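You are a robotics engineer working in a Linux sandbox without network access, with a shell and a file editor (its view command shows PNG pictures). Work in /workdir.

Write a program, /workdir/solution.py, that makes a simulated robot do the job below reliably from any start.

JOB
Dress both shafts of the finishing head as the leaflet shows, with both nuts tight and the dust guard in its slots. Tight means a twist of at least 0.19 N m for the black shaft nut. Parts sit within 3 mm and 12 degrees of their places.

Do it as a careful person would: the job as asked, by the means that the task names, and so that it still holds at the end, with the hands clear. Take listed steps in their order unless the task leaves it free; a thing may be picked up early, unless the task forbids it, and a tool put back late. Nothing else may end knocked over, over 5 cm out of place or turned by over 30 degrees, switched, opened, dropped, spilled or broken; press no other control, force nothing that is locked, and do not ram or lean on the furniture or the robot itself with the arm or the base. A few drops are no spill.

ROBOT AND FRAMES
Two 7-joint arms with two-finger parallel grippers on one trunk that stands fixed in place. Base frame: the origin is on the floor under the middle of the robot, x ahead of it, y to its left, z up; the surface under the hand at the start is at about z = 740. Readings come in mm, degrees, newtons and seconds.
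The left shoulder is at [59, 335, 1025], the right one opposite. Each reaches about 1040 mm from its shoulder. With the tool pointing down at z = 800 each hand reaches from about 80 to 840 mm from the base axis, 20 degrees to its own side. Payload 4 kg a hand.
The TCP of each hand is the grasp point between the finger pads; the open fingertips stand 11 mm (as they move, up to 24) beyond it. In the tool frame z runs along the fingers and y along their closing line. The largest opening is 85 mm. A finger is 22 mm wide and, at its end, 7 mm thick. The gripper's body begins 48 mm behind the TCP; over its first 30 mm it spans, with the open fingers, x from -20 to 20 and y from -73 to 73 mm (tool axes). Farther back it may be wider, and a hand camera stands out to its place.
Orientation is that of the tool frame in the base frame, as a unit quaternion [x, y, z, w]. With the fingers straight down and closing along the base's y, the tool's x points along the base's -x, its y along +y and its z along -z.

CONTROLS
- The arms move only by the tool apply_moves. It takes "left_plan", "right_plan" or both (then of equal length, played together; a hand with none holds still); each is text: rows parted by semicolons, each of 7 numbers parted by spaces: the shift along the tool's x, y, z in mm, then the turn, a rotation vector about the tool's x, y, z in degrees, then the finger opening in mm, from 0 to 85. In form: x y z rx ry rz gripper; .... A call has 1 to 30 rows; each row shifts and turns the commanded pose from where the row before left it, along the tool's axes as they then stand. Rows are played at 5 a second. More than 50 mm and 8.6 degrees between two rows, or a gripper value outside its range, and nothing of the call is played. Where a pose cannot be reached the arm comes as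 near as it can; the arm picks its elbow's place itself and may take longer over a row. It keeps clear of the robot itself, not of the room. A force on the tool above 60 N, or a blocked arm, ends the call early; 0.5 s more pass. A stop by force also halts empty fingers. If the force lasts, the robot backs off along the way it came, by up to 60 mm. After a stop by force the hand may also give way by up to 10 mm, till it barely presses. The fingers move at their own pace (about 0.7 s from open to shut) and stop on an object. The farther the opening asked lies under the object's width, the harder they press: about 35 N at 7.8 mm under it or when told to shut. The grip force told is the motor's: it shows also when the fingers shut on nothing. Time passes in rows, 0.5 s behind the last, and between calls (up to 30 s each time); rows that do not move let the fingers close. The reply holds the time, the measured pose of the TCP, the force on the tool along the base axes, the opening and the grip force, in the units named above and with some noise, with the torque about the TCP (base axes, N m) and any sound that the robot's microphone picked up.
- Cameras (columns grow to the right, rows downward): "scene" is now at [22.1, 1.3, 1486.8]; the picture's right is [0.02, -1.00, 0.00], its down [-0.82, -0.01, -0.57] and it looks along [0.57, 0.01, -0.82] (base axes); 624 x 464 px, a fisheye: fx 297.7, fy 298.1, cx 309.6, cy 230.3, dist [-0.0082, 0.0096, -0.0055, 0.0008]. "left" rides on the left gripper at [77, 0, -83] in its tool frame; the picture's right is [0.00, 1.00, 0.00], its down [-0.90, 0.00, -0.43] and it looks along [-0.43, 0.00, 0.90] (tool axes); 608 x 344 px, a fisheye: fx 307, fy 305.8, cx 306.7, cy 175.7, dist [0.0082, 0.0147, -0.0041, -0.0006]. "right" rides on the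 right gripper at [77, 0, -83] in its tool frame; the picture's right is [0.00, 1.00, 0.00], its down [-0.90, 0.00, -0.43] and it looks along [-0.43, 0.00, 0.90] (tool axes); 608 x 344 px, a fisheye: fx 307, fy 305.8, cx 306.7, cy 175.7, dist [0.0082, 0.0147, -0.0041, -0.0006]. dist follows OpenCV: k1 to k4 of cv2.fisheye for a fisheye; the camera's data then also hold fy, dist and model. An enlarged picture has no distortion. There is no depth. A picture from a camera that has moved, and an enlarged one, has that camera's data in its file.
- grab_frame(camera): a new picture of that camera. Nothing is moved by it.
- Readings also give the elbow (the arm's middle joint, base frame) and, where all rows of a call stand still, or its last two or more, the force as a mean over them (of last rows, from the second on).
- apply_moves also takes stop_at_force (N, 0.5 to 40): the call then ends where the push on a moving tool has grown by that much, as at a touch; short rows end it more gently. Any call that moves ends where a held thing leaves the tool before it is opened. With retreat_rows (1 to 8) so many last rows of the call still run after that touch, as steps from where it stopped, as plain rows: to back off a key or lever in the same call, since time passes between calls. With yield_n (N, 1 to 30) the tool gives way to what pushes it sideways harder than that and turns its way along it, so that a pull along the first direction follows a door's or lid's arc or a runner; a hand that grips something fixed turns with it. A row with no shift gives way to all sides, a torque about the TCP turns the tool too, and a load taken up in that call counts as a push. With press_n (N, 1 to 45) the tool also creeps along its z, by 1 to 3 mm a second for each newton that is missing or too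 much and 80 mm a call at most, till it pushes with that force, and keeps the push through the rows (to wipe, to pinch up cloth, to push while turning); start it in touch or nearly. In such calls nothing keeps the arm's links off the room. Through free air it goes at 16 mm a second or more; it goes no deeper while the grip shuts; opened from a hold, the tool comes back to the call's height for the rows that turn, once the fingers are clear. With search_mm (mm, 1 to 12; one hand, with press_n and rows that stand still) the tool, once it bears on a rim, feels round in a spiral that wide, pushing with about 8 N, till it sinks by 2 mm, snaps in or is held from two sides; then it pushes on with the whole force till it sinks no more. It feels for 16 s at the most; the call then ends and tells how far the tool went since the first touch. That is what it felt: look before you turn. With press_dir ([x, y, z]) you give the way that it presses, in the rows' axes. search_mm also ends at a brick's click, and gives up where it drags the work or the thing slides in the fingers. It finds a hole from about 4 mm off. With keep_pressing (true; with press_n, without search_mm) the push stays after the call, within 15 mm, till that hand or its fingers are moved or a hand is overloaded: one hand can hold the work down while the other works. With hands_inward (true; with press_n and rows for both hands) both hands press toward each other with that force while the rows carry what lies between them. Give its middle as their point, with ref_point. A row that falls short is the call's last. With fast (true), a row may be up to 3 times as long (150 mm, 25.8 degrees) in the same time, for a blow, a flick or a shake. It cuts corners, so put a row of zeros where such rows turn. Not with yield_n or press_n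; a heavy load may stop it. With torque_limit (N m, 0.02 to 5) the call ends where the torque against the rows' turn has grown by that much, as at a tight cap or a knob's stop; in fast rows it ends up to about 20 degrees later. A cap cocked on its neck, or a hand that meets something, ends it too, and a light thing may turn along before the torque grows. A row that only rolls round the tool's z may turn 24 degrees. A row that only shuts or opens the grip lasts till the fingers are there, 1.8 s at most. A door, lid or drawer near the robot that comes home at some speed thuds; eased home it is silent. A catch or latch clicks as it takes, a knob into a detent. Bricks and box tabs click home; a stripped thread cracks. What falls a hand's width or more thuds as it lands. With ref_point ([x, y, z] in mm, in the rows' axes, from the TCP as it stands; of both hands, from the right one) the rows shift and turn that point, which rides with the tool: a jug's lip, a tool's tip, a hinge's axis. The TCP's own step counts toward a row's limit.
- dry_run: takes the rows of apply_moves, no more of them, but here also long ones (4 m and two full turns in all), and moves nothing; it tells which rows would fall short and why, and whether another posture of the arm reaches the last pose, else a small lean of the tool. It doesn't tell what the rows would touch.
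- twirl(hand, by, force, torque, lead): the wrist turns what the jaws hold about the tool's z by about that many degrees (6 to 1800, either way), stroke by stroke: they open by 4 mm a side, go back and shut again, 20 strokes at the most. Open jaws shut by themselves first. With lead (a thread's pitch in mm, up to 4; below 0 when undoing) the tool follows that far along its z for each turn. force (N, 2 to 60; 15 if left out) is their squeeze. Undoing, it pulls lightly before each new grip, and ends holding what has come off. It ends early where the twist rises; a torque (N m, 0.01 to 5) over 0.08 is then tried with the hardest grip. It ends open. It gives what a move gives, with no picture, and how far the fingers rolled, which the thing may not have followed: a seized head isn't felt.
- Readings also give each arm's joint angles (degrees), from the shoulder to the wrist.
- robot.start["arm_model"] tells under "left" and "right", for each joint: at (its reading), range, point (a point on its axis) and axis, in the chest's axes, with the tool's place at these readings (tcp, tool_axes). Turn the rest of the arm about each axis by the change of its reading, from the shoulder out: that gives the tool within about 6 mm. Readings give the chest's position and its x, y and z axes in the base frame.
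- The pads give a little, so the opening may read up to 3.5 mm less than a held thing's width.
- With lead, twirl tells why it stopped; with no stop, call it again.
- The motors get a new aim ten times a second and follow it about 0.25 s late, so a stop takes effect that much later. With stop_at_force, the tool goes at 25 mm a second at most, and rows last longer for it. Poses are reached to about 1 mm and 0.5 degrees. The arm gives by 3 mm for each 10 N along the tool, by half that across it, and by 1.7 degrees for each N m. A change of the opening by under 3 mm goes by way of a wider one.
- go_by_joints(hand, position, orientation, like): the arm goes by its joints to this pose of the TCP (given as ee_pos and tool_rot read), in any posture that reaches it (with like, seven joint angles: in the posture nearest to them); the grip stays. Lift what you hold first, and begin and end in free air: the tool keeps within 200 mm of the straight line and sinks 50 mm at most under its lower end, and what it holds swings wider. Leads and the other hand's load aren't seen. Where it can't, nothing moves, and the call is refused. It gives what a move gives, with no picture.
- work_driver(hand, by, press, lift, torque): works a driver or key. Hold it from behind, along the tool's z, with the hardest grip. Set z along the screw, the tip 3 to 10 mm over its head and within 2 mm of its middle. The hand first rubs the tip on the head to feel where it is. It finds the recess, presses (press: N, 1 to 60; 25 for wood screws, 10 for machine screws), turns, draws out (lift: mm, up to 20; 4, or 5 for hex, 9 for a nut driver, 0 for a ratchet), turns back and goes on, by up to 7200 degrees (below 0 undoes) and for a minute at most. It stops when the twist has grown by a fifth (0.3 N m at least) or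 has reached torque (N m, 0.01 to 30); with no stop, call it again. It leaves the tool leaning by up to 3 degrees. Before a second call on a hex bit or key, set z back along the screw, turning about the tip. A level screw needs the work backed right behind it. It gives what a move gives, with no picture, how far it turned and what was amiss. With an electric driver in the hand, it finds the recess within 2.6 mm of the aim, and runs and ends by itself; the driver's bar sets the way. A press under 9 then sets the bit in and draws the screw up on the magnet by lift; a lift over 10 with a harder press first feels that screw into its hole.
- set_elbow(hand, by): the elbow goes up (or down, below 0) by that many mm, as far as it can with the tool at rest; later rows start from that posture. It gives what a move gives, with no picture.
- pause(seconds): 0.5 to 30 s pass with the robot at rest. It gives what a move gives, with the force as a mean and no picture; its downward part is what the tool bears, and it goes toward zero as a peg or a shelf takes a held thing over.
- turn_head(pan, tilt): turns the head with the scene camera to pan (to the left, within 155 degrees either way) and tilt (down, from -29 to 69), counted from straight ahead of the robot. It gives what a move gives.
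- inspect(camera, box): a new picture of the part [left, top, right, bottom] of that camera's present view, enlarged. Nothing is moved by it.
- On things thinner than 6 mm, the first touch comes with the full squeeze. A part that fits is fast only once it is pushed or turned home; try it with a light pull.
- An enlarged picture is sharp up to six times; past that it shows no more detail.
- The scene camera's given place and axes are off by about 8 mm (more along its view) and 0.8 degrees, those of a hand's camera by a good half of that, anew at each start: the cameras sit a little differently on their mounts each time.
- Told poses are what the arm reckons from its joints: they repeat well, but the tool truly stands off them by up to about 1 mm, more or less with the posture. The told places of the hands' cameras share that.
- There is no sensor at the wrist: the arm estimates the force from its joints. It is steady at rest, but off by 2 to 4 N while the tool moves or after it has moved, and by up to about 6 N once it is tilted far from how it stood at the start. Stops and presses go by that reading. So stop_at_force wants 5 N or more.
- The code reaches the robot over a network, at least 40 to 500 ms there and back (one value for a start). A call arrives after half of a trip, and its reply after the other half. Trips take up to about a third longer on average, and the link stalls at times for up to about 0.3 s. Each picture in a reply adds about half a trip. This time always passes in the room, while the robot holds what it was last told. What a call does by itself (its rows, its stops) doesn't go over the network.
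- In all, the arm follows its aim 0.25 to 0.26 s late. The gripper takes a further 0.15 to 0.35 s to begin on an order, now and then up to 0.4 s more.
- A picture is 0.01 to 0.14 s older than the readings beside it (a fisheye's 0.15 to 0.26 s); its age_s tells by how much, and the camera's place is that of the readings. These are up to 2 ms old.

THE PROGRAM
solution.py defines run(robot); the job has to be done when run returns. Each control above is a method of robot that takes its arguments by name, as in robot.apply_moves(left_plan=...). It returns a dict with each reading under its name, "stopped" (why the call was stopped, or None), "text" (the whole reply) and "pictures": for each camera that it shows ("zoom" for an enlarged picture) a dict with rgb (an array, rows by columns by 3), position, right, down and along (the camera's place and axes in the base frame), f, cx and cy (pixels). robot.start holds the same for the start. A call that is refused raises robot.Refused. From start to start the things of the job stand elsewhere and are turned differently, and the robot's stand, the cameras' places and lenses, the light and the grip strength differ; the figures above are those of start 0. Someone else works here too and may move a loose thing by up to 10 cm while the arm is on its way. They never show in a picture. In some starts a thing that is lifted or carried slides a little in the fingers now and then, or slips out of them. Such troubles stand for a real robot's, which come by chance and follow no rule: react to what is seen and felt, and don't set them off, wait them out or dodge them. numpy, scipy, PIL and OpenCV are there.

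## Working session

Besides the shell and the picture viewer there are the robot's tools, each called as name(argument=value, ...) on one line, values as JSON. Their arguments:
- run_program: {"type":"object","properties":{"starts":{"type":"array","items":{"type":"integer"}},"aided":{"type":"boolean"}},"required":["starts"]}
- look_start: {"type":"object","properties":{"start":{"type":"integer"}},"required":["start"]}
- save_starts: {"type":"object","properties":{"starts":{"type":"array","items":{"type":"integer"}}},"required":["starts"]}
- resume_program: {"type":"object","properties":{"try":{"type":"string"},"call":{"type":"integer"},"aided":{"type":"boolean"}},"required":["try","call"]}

Start 0 reads:
time_s: 0.0
left_ee_pos: [498.3, 216.6, 1058.8]
left_tool_rot: [0.0, 1.0, 0.0, 0.0]
left_ft_force: [0.0, 0.0, 0.0]
left_ft_torque: [0.0, 0.0, 0.0]
left_width: 85.2
left_grip_force: 0.0
left_joint angles: [-14.1, 25.9, -45.4, 78.6, 18.3, 82.9, 149.4]
left_elbow: [232.9, 381.0, 1404.9]
right_ee_pos: [537.5, -323.7, 1008.7]
right_tool_rot: [0.0, 1.0, 0.0, 0.001]
right_ft_force: [0.0, 0.0, 0.0]
right_ft_torque: [0.0, 0.0, 0.0]
right_width: 85.2
right_grip_force: 0.1
right_joint angles: [-34.7, 39.2, -65.7, 80.4, 35.5, 82.6, 149.7]
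right_elbow: [269.9, -486.1, 1355.0]
chest position: [0.0, 0.0, 1024.7]
chest axes: [[1.0, 0.0004, 0.0], [-0.0004, 1.0, 0.0], [0.0, 0.0, 1.0]]
head pan, tilt: [1.0, 55.0]
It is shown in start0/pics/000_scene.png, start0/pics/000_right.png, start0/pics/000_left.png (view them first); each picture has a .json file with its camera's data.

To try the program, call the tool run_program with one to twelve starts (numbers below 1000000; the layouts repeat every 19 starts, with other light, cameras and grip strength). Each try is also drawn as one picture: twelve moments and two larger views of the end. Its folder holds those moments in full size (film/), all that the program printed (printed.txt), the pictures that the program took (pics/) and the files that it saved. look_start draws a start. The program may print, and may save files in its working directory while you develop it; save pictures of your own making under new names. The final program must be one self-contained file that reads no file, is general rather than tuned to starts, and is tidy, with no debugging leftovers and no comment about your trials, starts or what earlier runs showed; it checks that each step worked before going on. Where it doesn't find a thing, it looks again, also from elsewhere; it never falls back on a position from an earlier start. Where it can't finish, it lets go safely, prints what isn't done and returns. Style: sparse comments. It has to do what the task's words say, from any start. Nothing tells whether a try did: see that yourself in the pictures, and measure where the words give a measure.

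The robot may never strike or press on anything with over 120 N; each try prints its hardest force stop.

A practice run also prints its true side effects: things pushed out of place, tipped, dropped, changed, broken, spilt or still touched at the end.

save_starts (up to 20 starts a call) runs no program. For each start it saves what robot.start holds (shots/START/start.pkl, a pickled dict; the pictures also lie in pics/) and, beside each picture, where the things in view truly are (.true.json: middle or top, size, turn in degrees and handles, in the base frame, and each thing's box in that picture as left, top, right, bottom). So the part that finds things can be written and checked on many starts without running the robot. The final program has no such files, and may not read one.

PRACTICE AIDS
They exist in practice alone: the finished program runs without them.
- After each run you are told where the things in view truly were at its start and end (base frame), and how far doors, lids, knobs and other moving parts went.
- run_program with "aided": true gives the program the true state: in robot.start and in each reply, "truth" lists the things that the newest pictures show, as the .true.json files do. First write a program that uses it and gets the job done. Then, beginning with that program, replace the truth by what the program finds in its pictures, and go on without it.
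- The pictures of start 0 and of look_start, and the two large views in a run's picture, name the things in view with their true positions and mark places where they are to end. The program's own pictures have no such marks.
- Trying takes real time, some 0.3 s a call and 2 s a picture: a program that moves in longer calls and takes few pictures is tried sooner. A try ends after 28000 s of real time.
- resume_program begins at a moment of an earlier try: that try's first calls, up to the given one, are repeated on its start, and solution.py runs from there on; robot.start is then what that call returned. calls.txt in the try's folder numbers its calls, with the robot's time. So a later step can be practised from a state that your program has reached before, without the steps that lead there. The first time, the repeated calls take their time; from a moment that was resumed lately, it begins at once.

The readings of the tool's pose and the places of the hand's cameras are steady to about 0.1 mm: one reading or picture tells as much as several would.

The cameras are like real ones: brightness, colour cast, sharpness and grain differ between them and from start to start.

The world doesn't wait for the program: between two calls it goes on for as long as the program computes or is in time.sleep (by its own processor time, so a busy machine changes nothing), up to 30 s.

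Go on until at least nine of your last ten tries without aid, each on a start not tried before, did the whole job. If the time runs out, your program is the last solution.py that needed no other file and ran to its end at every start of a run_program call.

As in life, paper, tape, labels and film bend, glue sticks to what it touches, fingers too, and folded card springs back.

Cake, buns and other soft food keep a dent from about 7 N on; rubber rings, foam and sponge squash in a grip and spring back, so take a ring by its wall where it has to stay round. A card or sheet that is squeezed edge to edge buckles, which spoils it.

```bash
cd /workdir; ls -laR . | head -60; cat start0/pics/*.json; nproc; free -g; python3 -V
```

```text
.:
total 16
drwxr-xr-x  4 agent agent 4096 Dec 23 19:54 .
drwxr-xr-x 22 root  root  4096 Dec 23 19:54 ..
drwxr-xr-x  2 agent agent 4096 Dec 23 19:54 pics
drwxr-xr-x  3 agent agent 4096 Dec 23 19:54 start0

./pics:
total 8
drwxr-xr-x 2 agent agent 4096 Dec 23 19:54 .
drwxr-xr-x 4 agent agent 4096 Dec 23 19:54 ..

./start0:
total 12
drwxr-xr-x 3 agent agent 4096 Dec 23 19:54 .
drwxr-xr-x 4 agent agent 4096 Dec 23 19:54 ..
drwxr-xr-x 2 agent agent 4096 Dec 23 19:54 pics

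./start0/pics:
total 1028
drwxr-xr-x 2 agent agent   4096 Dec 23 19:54 .
drwxr-xr-x 3 agent agent   4096 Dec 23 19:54 ..
-rw-r--r-- 1 agent agent    271 Jan  1  1970 000_left.json
-rw-r--r-- 1 agent agent 338032 Jan  1  1970 000_left.png
-rw-r--r-- 1 agent agent    269 Jan  1  1970 000_right.json
-rw-r--r-- 1 agent agent 332788 Jan  1  1970 000_right.png
-rw-r--r-- 1 agent agent    270 Jan  1  1970 000_scene.json
-rw-r--r-- 1 agent agent 355621 Jan  1  1970 000_scene.png
{"position": [420.9, 215.3, 1142.0], "right": [-0.0008, 1.0, -0.0005], "down": [0.9031, 0.001, 0.4295], "along": [0.4295, -0.0001, -0.9031], "f": 307.0, "cx": 306.7, "cy": 175.7, "fy": 305.8, "dist": [0.0082, 0.0147, -0.0041, -0.0006], "model": "fisheye", "age_s": 0.167}{"position": [460.1, -324.4, 1090.6], "right": [-0.0005, 1.0, 0.0003], "down": [0.9024, 0.0003, 0.431], "along": [0.431, 0.0005, -0.9024], "f": 307.0, "cx": 306.7, "cy": 175.7, "fy": 305.8, "dist": [0.0082, 0.0147, -0.0041, -0.0006], "model": "fisheye", "age_s": 0.196}{"position": [22.1, 1.3, 1486.8], "right": [0.0173, -0.9998, 0.0], "down": [-0.8191, -0.0142, -0.5735], "along": [0.5734, 0.0099, -0.8192], "f": 297.7, "cx": 309.6, "cy": 230.3, "fy": 298.1, "dist": [-0.0082, 0.0096, -0.0055, 0.0008], "model": "fisheye", "age_s": 0.236}2
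               total        used        free      shared  buff/cache   available
Mem:               3           0           3           0           0           3
Swap:              0           0           0
Python 3.13.15
```

View /workdir/start0/pics/000_scene.png

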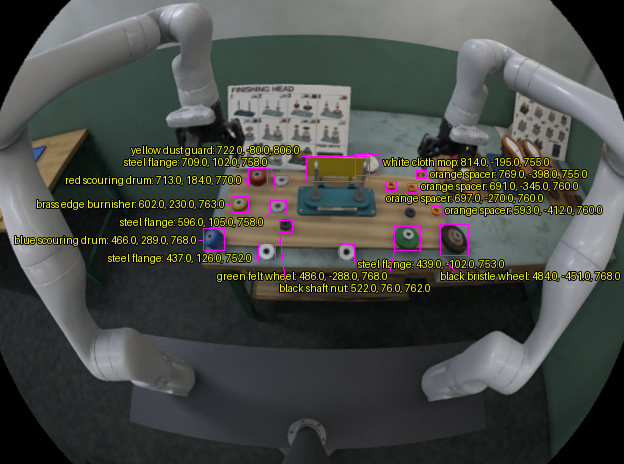

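View /workdir/start0/pics/000_right.png

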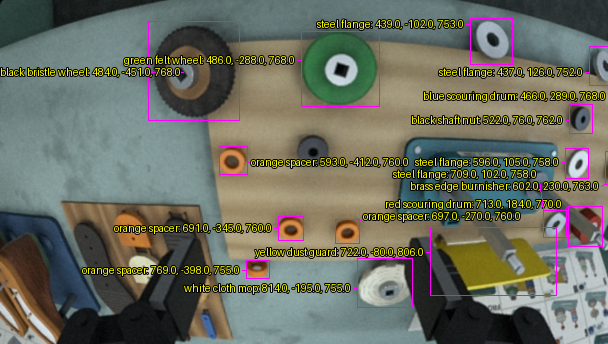

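View /workdir/start0/pics/000_left.png

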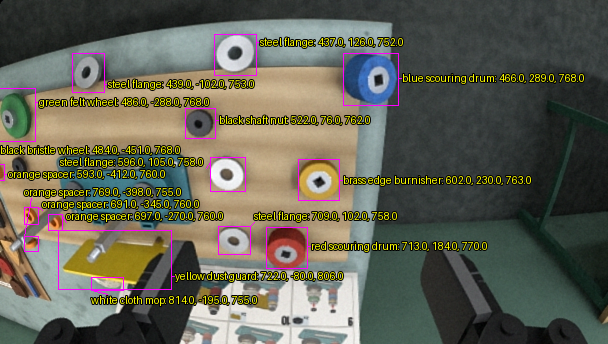

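save_starts(starts=[0,1,2,3,4,5,6,7,8,9,10,11,12,13,14,15,16,17,18])

```text
shots/0: start.pkl, pics/000_scene.true.json, pics/000_right.true.json, pics/000_left.true.json
shots/1: start.pkl, pics/000_scene.true.json, pics/000_right.true.json, pics/000_left.true.json
shots/2: start.pkl, pics/000_scene.true.json, pics/000_right.true.json, pics/000_left.true.json
shots/3: start.pkl, pics/000_scene.true.json, pics/000_right.true.json, pics/000_left.true.json
shots/4: start.pkl, pics/000_scene.true.json, pics/000_right.true.json, pics/000_left.true.json
shots/5: start.pkl, pics/000_scene.true.json, pics/000_right.true.json, pics/000_left.true.json
shots/6: start.pkl, pics/000_scene.true.json, pics/000_right.true.json, pics/000_left.true.json
shots/7: start.pkl, pics/000_scene.true.json, pics/000_right.true.json, pics/000_left.true.json
shots/8: start.pkl, pics/000_scene.true.json, pics/000_right.true.json, pics/000_left.true.json
shots/9: start.pkl, pics/000_scene.true.json, pics/000_right.true.json, pics/000_left.true.json
shots/10: start.pkl, pics/000_scene.true.json, pics/000_right.true.json, pics/000_left.true.json
shots/11: start.pkl, pics/000_scene.true.json, pics/000_right.true.json, pics/000_left.true.json
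shots/12: start.pkl, pics/000_scene.true.json, pics/000_right.true.json, pics/000_left.true.json
shots/13: start.pkl, pics/000_scene.true.json, pics/000_right.true.json, pics/000_left.true.json
shots/14: start.pkl, pics/000_scene.true.json, pics/000_right.true.json, pics/000_left.true.json
shots/15: start.pkl, pics/000_scene.true.json, pics/000_right.true.json, pics/000_left.true.json
shots/16: start.pkl, pics/000_scene.true.json, pics/000_right.true.json, pics/000_left.true.json
shots/17: start.pkl, pics/000_scene.true.json, pics/000_right.true.json, pics/000_left.true.json
shots/18: start.pkl, pics/000_scene.true.json, pics/000_right.true.json, pics/000_left.true.json
```

look_start(start=1)

```text
time_s: 0.0
left_ee_pos: [440.3, 318.5, 1113.9]
left_tool_rot: [0.0, 1.0, 0.0, 0.001]
left_ft_force: [0.0, 0.0, 0.0]
left_ft_torque: [0.0, 0.0, 0.0]
left_width: 85.2
left_grip_force: 0.0
left_joint angles: [50.5, 13.2, 63.2, 85.5, -11.7, 88.3, -167.6]
left_elbow: [130.9, 257.0, 1432.9]
right_ee_pos: [451.6, -83.7, 1074.2]
right_tool_rot: [-0.001, 1.0, -0.002, 0.001]
right_ft_force: [0.0, 0.0, 0.0]
right_ft_torque: [0.0, 0.0, 0.0]
right_width: 85.2
right_grip_force: 0.1
right_joint angles: [20.2, 22.2, -18.5, 74.8, 7.1, 84.2, 142.0]
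right_elbow: [208.9, -281.1, 1414.9]
chest position: [-0.1, 0.2, 1024.9]
chest axes: [[1.0, 0.0, 0.0], [0.0, 1.0, 0.0], [0.0, 0.0, 1.0]]
head pan, tilt: [2.9, 42.1]
pictures: runs/002_start1/pics/000_scene.png, runs/002_start1/pics/000_right.png, runs/002_start1/pics/000_left.png
```

```bash
cd /workdir; ls -R shots/0 runs; cat shots/0/pics/000_scene.true.json; echo; python3 -c "
import pickle
d=pickle.load(open('shots/0/start.pkl','rb'))
for k,v in d.items():
    if k!='pictures': print(k, ':', v)
for k,v in d['pictures'].items():
    print(k,{a:(b if a!='rgb' else b.shape) for a,b in v.items()})
"
```

```text
runs:
002_start1

runs/002_start1:
pics

runs/002_start1/pics:
000_left.json
000_left.png
000_right.json
000_right.png
000_scene.json
000_scene.png

shots/0:
pics
start.pkl

shots/0/pics:
000_left.json
000_left.png
000_left.true.json
000_right.json
000_right.png
000_right.true.json
000_scene.json
000_scene.png
000_scene.true.json
{"time_s": 0.0, "things": [{"name": "steel flange", "centre": [439.0, -102.0, 753.0], "size": [48.0, 48.0, 9.0], "yaw": 57.0, "tilt": 21, "foot_top_z": [737.0, 769.0], "box": [339, 244, 354, 261]}, {"name": "red scouring drum", "centre": [713.0, 184.0, 770.0], "size": [58.0, 58.0, 32.0], "yaw": -106.0, "tilt": 0, "foot_top_z": [754.0, 786.0], "box": [248, 168, 267, 187]}, {"name": "orange spacer", "centre": [697.0, -270.0, 760.0], "size": [32.0, 32.0, 12.0], "yaw": -62.0, "tilt": 0, "foot_top_z": [754.0, 766.0], "box": [386, 181, 396, 190]}, {"name": "blue scouring drum", "centre": [466.0, 289.0, 768.0], "size": [58.0, 58.0, 32.0], "yaw": 10.0, "tilt": 28, "foot_top_z": [737.0, 798.0], "box": [203, 228, 224, 250]}, {"name": "orange spacer", "centre": [593.0, -412.0, 760.0], "size": [32.0, 32.0, 12.0], "yaw": 53.0, "tilt": 0, "foot_top_z":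 [754.0, 766.0], "box": [431, 206, 441, 217]}, {"name": "brass edge burnisher", "centre": [602.0, 230.0, 763.0], "size": [54.0, 54.0, 18.0], "yaw": -55.0, "tilt": 0, "foot_top_z": [754.0, 772.0], "box": [231, 196, 248, 212]}, {"name": "steel flange", "centre": [437.0, 126.0, 752.0], "size": [48.0, 48.0, 9.0], "yaw": 154.0, "tilt": 20, "foot_top_z": [737.0, 767.0], "box": [258, 243, 275, 261]}, {"name": "steel flange", "centre": [596.0, 105.0, 758.0], "size": [48.0, 48.0, 9.0], "yaw": -107.0, "tilt": 0, "foot_top_z": [754.0, 763.0], "box": [270, 200, 286, 213]}, {"name": "black bristle wheel", "centre": [484.0, -451.0, 768.0], "size": [104.0, 104.0, 32.0], "yaw": -146.0, "tilt": 14, "foot_top_z": [735.0, 800.0], "box": [440, 224, 468, 255]}, {"name": "orange spacer", "centre": [691.0, -345.0, 760.0], "size": [32.0, 32.0, 12.0], "yaw": 61.0, "tilt": 0, "foot_top_z": [754.0, 766.0], "box": [407, 183, 417, 192]}, {"name": "white cloth mop", "centre": [814.0, -195.0, 755.0], "size": [96.0, 96.0, 30.0], "yaw": 96.0, "tilt": 0, "foot_top_z": [740.0, 770.0], "box": [355, 154, 379, 175]}, {"name": "orange spacer", "centre": [769.0, -398.0, 755.0], "size": [32.0, 32.0, 12.0], "yaw": -95.0, "tilt": 90, "foot_top_z": [736.0, 775.0], "box": [416, 170, 426, 178]}, {"name": "green felt wheel", "centre": [486.0, -288.0, 768.0], "size": [80.0, 80.0, 28.0], "yaw": 73.0, "tilt": 0, "foot_top_z": [754.0, 782.0], "box": [394, 226, 420, 250]}, {"name": "steel flange", "centre": [709.0, 102.0, 758.0], "size": [48.0, 48.0, 9.0], "yaw": 31.0, "tilt": 0, "foot_top_z": [754.0, 763.0], "box": [274, 175, 289, 187]}, {"name": "yellow dust guard", "centre": [722.0, -80.0, 806.0], "size": [200.0, 5.0, 105.0], "yaw": -90.0, "tilt": 0, "foot_top_z": [754.0, 859.0], "box": [306, 156, 369, 181]}, {"name":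 "black shaft nut", "centre": [522.0, 76.0, 762.0], "size": [36.0, 36.0, 16.0], "yaw": -93.0, "tilt": 0, "foot_top_z": [754.0, 770.0], "box": [279, 220, 292, 232]}]}
stopped : None
text : time_s: 0.0
left_ee_pos: [498.3, 216.6, 1058.8]
left_tool_rot: [0.0, 1.0, 0.0, 0.0]
left_ft_force: [0.0, 0.0, 0.0]
left_ft_torque: [0.0, 0.0, 0.0]
left_width: 85.2
left_grip_force: 0.0
left_joint angles: [-14.1, 25.9, -45.4, 78.6, 18.3, 82.9, 149.4]
left_elbow: [232.9, 381.0, 1404.9]
right_ee_pos: [537.5, -323.7, 1008.7]
right_tool_rot: [0.0, 1.0, 0.0, 0.001]
right_ft_force: [0.0, 0.0, 0.0]
right_ft_torque: [0.0, 0.0, 0.0]
right_width: 85.2
right_grip_force: 0.1
right_joint angles: [-34.7, 39.2, -65.7, 80.4, 35.5, 82.6, 149.7]
right_elbow: [269.9, -486.1, 1355.0]
chest position: [0.0, 0.0, 1024.7]
chest axes: [[1.0, 0.0004, 0.0], [-0.0004, 1.0, 0.0], [0.0, 0.0, 1.0]]
head pan, tilt: [1.0, 55.0]
time_s : 0.0
left_ee_pos : [498.3, 216.6, 1058.8]
left_tool_rot : [0.0, 1.0, 0.0, 0.0]
left_ft_force : [0.0, 0.0, 0.0]
left_ft_torque : [0.0, 0.0, 0.0]
left_width : 85.2
left_grip_force : 0.0
left_joint angles : [-14.1, 25.9, -45.4, 78.6, 18.3, 82.9, 149.4]
left_elbow : [232.9, 381.0, 1404.9]
right_ee_pos : [537.5, -323.7, 1008.7]
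right_tool_rot : [0.0, 1.0, 0.0, 0.001]
right_ft_force : [0.0, 0.0, 0.0]
right_ft_torque : [0.0, 0.0, 0.0]
right_width : 85.2
right_grip_force : 0.1
right_joint angles : [-34.7, 39.2, -65.7, 80.4, 35.5, 82.6, 149.7]
right_elbow : [269.9, -486.1, 1355.0]
chest position : [0.0, 0.0, 1024.7]
chest axes : [[1.0, 0.0004, 0.0], [-0.0004, 1.0, 0.0], [0.0, 0.0, 1.0]]
head pan, tilt : [1.0, 55.0]
arm_model : {'left': {'at': [-14.08, 25.94, -45.36, 78.6, 18.26, 82.9, 149.41], 'range': [[-175.0, 175.0], [-126.0, 126.0], [-175.0, 175.0], [2.0, 145.0], [-175.0, 175.0], [-117.0, 117.0], [-175.0, 175.0]], 'point': [[60.0, 330.0, -128.4], [58.7, 335.2, 0.0], [146.4, 363.8, 189.2], [232.8, 380.8, 380.3], [408.0, 270.3, 356.6], [498.4, 216.6, 343.5], [498.3, 216.4, 176.0]], 'axis': [[0.0, 0.0, -1.0], [-0.2432, 0.97, 0.0], [0.4244, 0.1064, 0.8992], [0.4497, 0.8372, -0.3113], [0.8543, -0.5048, -0.1236], [0.5087, 0.861, -0.0004], [-0.0002, -0.0004, -1.0]], 'slides': [False, False, False, False, False, False, False], 'tcp': [498.3, 216.4, 34.0], 'tool_axes': [[-1.0, -0.0002, 0.0002], [-0.0002, 1.0, -0.0004], [-0.0002, -0.0004, -1.0]]}, 'right': {'at': [-34.67, 39.21, -65.69, 80.39, 35.53, 82.6, 149.74], 'range': [[-175.0, 175.0], [-126.0, 126.0], [-175.0, 175.0], [2.0, 145.0], [-175.0, 175.0], [-117.0, 117.0], [-175.0, 175.0]], 'point': [[60.0, -330.0, -128.4], [56.9, -334.4, 0.0], [162.7, -415.3, 163.0], [269.8, -486.2, 329.7], [446.2, -377.3, 306.9], [536.8, -324.2, 293.4], [537.0, -324.0, 125.9]], 'axis': [[0.0, 0.0, 1.0], [0.5689, 0.8224, 0.0], [-0.5199, 0.3596, -0.7749], [-0.3466, 0.7403, 0.5761], [-0.8566, -0.5, 0.1272], [-0.5042, 0.8636, -0.0004], [-0.0015, -0.0004, 1.0]], 'slides': [False, False, False, False, False, False, False], 'tcp': [537.2, -323.9, -16.1], 'tool_axes': [[-1.0, -0.0003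, -0.0015], [-0.0003, 1.0, 0.0004], [0.0015, 0.0004, -1.0]]}}
scene {'position': array([2.2100e+01, 1.3000e+00, 1.4868e+03]), 'right': array([ 0.0173, -0.9998,  0.    ]), 'down': array([-0.8191, -0.0142, -0.5735]), 'along': array([ 0.5734,  0.0099, -0.8192]), 'f': 297.7, 'cx': 309.6, 'cy': 230.3, 'fy': 298.1, 'dist': array([-0.0082,  0.0096, -0.0055,  0.0008]), 'model': 'fisheye', 'age_s': 0.236, 'rgb': (464, 624, 3)}
right {'position': array([ 460.1, -324.4, 1090.6]), 'right': array([-5.e-04,  1.e+00,  3.e-04]), 'down': array([9.024e-01, 3.000e-04, 4.310e-01]), 'along': array([ 4.310e-01,  5.000e-04, -9.024e-01]), 'f': 307.0, 'cx': 306.7, 'cy': 175.7, 'fy': 305.8, 'dist': array([ 0.0082,  0.0147, -0.0041, -0.0006]), 'model': 'fisheye', 'age_s': 0.196, 'rgb': (344, 608, 3)}
left {'position': array([ 420.9,  215.3, 1142. ]), 'right': array([-8.e-04,  1.e+00, -5.e-04]), 'down': array([0.9031, 0.001 , 0.4295]), 'along': array([ 4.295e-01, -1.000e-04, -9.031e-01]), 'f': 307.0, 'cx': 306.7, 'cy': 175.7, 'fy': 305.8, 'dist': array([ 0.0082,  0.0147, -0.0041, -0.0006]), 'model': 'fisheye', 'age_s': 0.167, 'rgb': (344, 608, 3)}
```

View /workdir/runs/002_start1/pics/000_scene.png

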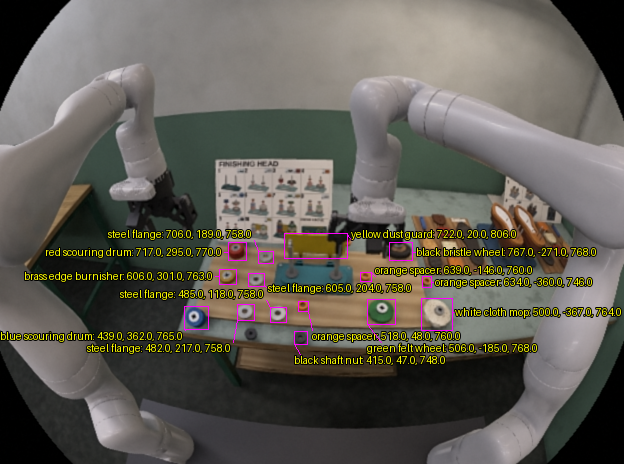

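```bash
cd /workdir; cat > solution.py <<'E'
import numpy as np
from PIL import Image
def run(robot):
    def sv(r,n):
        p=r['pictures']
        for k,v in p.items():
            Image.fromarray(v['rgb']).save(f'my_{n}_{k}.png')
            print(n,k,{a:(b if a!='rgb' else b.shape) for a,b in v.items()})
    r=robot.inspect(camera='scene',box=[222,78,356,178]); sv(r,'a'); print(r['text'])
    r=robot.inspect(camera='scene',box=[285,145,390,225]); sv(r,'b')
    r=robot.inspect(camera='scene',box=[190,130,480,280]); sv(r,'c')
    print(robot.start.get('truth'))
    print(dir(robot))
E
```

```text
(no output)
```

run_program(starts=[0], aided=true)

```text
start 0: the program ran to its end; ended at 2 s after 3 calls; force stops 0; side effects: none; picture: runs/003_start0/film.png
truly, at the start (base frame, mm): steel flange middle [439.0, -102.0, 753.0], turned 57.0 degrees; red scouring drum middle [713.0, 184.0, 770.0], turned -106.0 degrees; orange spacer middle [697.0, -270.0, 760.0], turned -62.0 degrees; blue scouring drum middle [466.0, 289.0, 768.0], turned 10.0 degrees; orange spacer middle [593.0, -412.0, 760.0], turned 53.0 degrees; brass edge burnisher middle [602.0, 230.0, 763.0], turned -55.0 degrees; steel flange middle [437.0, 126.0, 752.0], turned 154.0 degrees; steel flange middle [596.0, 105.0, 758.0], turned -107.0 degrees; black bristle wheel middle [484.0, -451.0, 768.0], turned -146.0 degrees; orange spacer middle [691.0, -345.0, 760.0], turned 61.0 degrees; white cloth mop middle [814.0, -195.0, 755.0], turned 96.0 degrees; orange spacer middle [769.0, -398.0, 755.0], turned -95.0 degrees; green felt wheel middle [486.0, -288.0, 768.0], turned 73.0 degrees; steel flange middle [709.0, 102.0, 758.0], turned 31.0 degrees; yellow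 dust guard middle [722.0, -80.0, 806.0], turned -90.0 degrees; black shaft nut middle [522.0, 76.0, 762.0], turned -93.0 degrees
truly, at the end (base frame, mm): steel flange middle [439.0, -102.0, 753.0], turned 57.0 degrees; red scouring drum middle [713.0, 184.0, 770.0], turned -106.0 degrees; orange spacer middle [697.0, -270.0, 760.0], turned -62.0 degrees; blue scouring drum middle [466.0, 289.0, 768.0], turned 10.0 degrees; orange spacer middle [593.0, -412.0, 760.0], turned 53.0 degrees; brass edge burnisher middle [602.0, 230.0, 763.0], turned -55.0 degrees; steel flange middle [437.0, 126.0, 752.0], turned 154.0 degrees; steel flange middle [596.0, 105.0, 758.0], turned -107.0 degrees; black bristle wheel middle [484.0, -451.0, 768.0], turned -146.0 degrees; orange spacer middle [691.0, -345.0, 760.0], turned 61.0 degrees; white cloth mop middle [814.0, -195.0, 755.0], turned 96.0 degrees; orange spacer middle [769.0, -398.0, 755.0], turned -95.0 degrees; green felt wheel middle [486.0, -288.0, 768.0], turned 73.0 degrees; steel flange middle [709.0, 102.0, 758.0], turned 31.0 degrees; yellow dust guard middle [722.0, -80.0, 806.0], turned -90.0 degrees; black shaft nut middle [522.0, 76.0, 762.0], turned -93.0 degrees
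786.0]}, {'name': 'orange spacer', 'centre': [697.0, -270.0, 760.0], 'size': [32.0, 32.0, 12.0], 'yaw': -62.0, 'tilt': 0, 'foot_top_z': [754.0, 766.0]}, {'name': 'blue scouring drum', 'centre': [466.0, 289.0, 768.0], 'size': [58.0, 58.0, 32.0], 'yaw': 10.0, 'tilt': 28, 'foot_top_z': [737.0, 798.0]}, {'name': 'orange spacer', 'centre': [593.0, -412.0, 760.0], 'size': [32.0, 32.0, 12.0], 'yaw': 53.0, 'tilt': 0, 'foot_top_z': [754.0, 766.0]}, {'name': 'brass edge burnisher', 'centre': [602.0, 230.0, 763.0], 'size': [54.0, 54.0, 18.0], 'yaw': -55.0, 'tilt': 0, 'foot_top_z': [754.0, 772.0]}, {'name': 'steel flange', 'centre': [437.0, 126.0, 752.0], 'size': [48.0, 48.0, 9.0], 'yaw': 154.0, 'tilt': 20, 'foot_top_z': [737.0, 767.0]}, {'name': 'steel flange', 'centre': [596.0, 105.0, 758.0], 'size': [48.0, 48.0, 9.0], 'yaw': -107.0, 'tilt': 0, 'foot_top_z': [754.0, 763.0]}, {'name': 'black bristle wheel', 'centre': [484.0, -451.0, 768.0], 'size': [104.0, 104.0, 32.0], 'yaw': -146.0, 'tilt': 14, 'foot_top_z': [735.0, 800.0]}, {'name': 'orange spacer', 'centre': [691.0, -345.0, 760.0], 'size': [32.0, 32.0, 12.0], 'yaw': 61.0, 'tilt': 0, 'foot_top_z': [754.0, 766.0]}, {'name': 'white cloth mop', 'centre': [814.0, -195.0, 755.0], 'size': [96.0, 96.0, 30.0], 'yaw': 96.0, 'tilt': 0, 'foot_top_z': [740.0, 770.0]}, {'name': 'orange spacer', 'centre': [769.0, -398.0, 755.0], 'size': [32.0, 32.0, 12.0], 'yaw': -95.0, 'tilt': 90, 'foot_top_z': [736.0, 775.0]}, {'name': 'green felt wheel', 'centre': [486.0, -288.0, 768.0], 'size': [80.0, 80.0, 28.0], 'yaw': 73.0, 'tilt': 0, 'foot_top_z': [754.0, 782.0]}, {'name': 'steel flange', 'centre': [709.0, 102.0, 758.0], 'size': [48.0, 48.0, 9.0], 'yaw': 31.0, 'tilt': 0, 'foot_top_z': [754.0, 763.0]}, {'name': 'yellow dust guard', 'centre': [722.0, -80.0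, 806.0], 'size': [200.0, 5.0, 105.0], 'yaw': -90.0, 'tilt': 0, 'foot_top_z': [754.0, 859.0]}, {'name': 'black shaft nut', 'centre': [522.0, 76.0, 762.0], 'size': [36.0, 36.0, 16.0], 'yaw': -93.0, 'tilt': 0, 'foot_top_z': [754.0, 770.0]}]
['Refused', '__class__', '__delattr__', '__dict__', '__dir__', '__doc__', '__eq__', '__firstlineno__', '__format__', '__ge__', '__getattr__', '__getattribute__', '__getstate__', '__gt__', '__hash__', '__init__', '__init_subclass__', '__le__', '__lt__', '__module__', '__ne__', '__new__', '__reduce__', '__reduce_ex__', '__repr__', '__setattr__', '__sizeof__', '__static_attributes__', '__str__', '__subclasshook__', '__weakref__', '_answer', '_n', 'start']
```

```bash
cd /workdir; ls -R runs/003_start0; head -c 3000 runs/003_start0/printed.txt; cat runs/003_start0/calls.txt
```

```text
runs/003_start0:
calls.txt
film
film.png
my_a_zoom.png
my_b_zoom.png
my_c_zoom.png
pics
printed.txt
solution.py

runs/003_start0/film:
00_0s.png
01_0s.png
02_0s.png
03_0s.png
04_0s.png
05_0s.png
06_2s.png
07_2s.png
08_2s.png
09_2s.png
10_2s.png
11_2s.png

runs/003_start0/pics:
000_left.json
000_left.png
000_right.json
000_right.png
000_scene.json
000_scene.png
001_zoom.json
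001_zoom.png
002_zoom.json
002_zoom.png
003_zoom.json
003_zoom.png
a zoom {'position': array([2.2100e+01, 1.3000e+00, 1.4868e+03]), 'right': array([ 0.0169, -0.9999,  0.    ]), 'down': array([-0.8191, -0.0138, -0.5735]), 'along': array([ 0.5734,  0.0097, -0.8192]), 'f': 1229.5, 'cx': 411.3, 'cy': 777.9, 'age_s': 0.217, 'rgb': (624, 624, 3)}
4.13 times; it has an f, cx and cy of its own
b zoom {'position': array([2.2100e+01, 1.3000e+00, 1.4868e+03]), 'right': array([ 0.0169, -0.9999,  0.    ]), 'down': array([-0.8191, -0.0139, -0.5735]), 'along': array([ 0.5734,  0.0097, -0.8192]), 'f': 1684.8, 'cx': 143.6, 'cy': 581.3, 'age_s': 0.23, 'rgb': (624, 624, 3)}
c zoom {'position': array([2.2100e+01, 1.3000e+00, 1.4868e+03]), 'right': array([ 0.0169, -0.9999,  0.    ]), 'down': array([-0.8191, -0.0139, -0.5735]), 'along': array([ 0.5734,  0.0097, -0.8192]), 'f': 556.9, 'cx': 247.2, 'cy': 369.5, 'age_s': 0.227, 'rgb': (624, 624, 3)}
[{'name': 'steel flange', 'centre': [439.0, -102.0, 753.0], 'size': [48.0, 48.0, 9.0], 'yaw': 57.0, 'tilt': 21, 'foot_top_z': [737.0, 769.0]}, {'name': 'red scouring drum', 'centre': [713.0, 184.0, 770.0], 'size': [58.0, 58.0, 32.0], 'yaw': -106.0, 'tilt': 0, 'foot_top_z': [754.0, 786.0]}, {'name': 'orange spacer', 'centre': [697.0, -270.0, 760.0], 'size': [32.0, 32.0, 12.0], 'yaw': -62.0, 'tilt': 0, 'foot_top_z': [754.0, 766.0]}, {'name': 'blue scouring drum', 'centre': [466.0, 289.0, 768.0], 'size': [58.0, 58.0, 32.0], 'yaw': 10.0, 'tilt': 28, 'foot_top_z': [737.0, 798.0]}, {'name': 'orange spacer', 'centre': [593.0, -412.0, 760.0], 'size': [32.0, 32.0, 12.0], 'yaw': 53.0, 'tilt': 0, 'foot_top_z': [754.0, 766.0]}, {'name': 'brass edge burnisher', 'centre': [602.0, 230.0, 763.0], 'size': [54.0, 54.0, 18.0], 'yaw': -55.0, 'tilt': 0, 'foot_top_z': [754.0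, 772.0]}, {'name': 'steel flange', 'centre': [437.0, 126.0, 752.0], 'size': [48.0, 48.0, 9.0], 'yaw': 154.0, 'tilt': 20, 'foot_top_z': [737.0, 767.0]}, {'name': 'steel flange', 'centre': [596.0, 105.0, 758.0], 'size': [48.0, 48.0, 9.0], 'yaw': -107.0, 'tilt': 0, 'foot_top_z': [754.0, 763.0]}, {'name': 'black bristle wheel', 'centre': [484.0, -451.0, 768.0], 'size': [104.0, 104.0, 32.0], 'yaw': -146.0, 'tilt': 14, 'foot_top_z': [735.0, 800.0]}, {'name': 'orange spacer', 'centre': [691.0, -345.0, 760.0], 'size': [32.0, 32.0, 12.0], 'yaw': 61.0, 'tilt': 0, 'foot_top_z': [754.0, 766.0]}, {'name': 'white cloth mop', 'centre': [814.0, -195.0, 755.0], 'size': [96.0, 96.0, 30.0], 'yaw': 96.0, 'tilt': 0, 'foot_top_z': [740.0, 770.0]}, {'name': 'orange spacer', 'centre': [769.0, -398.0, 755.0], 'size': [32.0, 32.0, 12.0], 'yaw': -95.0, 'tilt': 90, 'foot_top_z': [736.0, 775.0]}, {'name': 'green felt wheel', 'centre': [486.0, -288.0, 768.0], 'size': [80.0, 80.0, 28.0], 'yaw': 73.0, 'tilt': 0, 'foot_top_z': [754.0, 782.0]}, {'name': 'steel flange', 'centre': [709.0, 102.0, 758.0], 'size': [48.0, 48.0, 9.0], 'yaw': 31.0, 'tilt': 0, 'foot_top_z': [754.0, 763.0]}, {'name': 'yellow dust guard', 'centre': [722.0, -80.0, 806.0], 'size': [200.0, 5.0, 105.0], 'ya1 0.2 s inspect
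2 0.9 s inspect
3 1.6 s inspect
```

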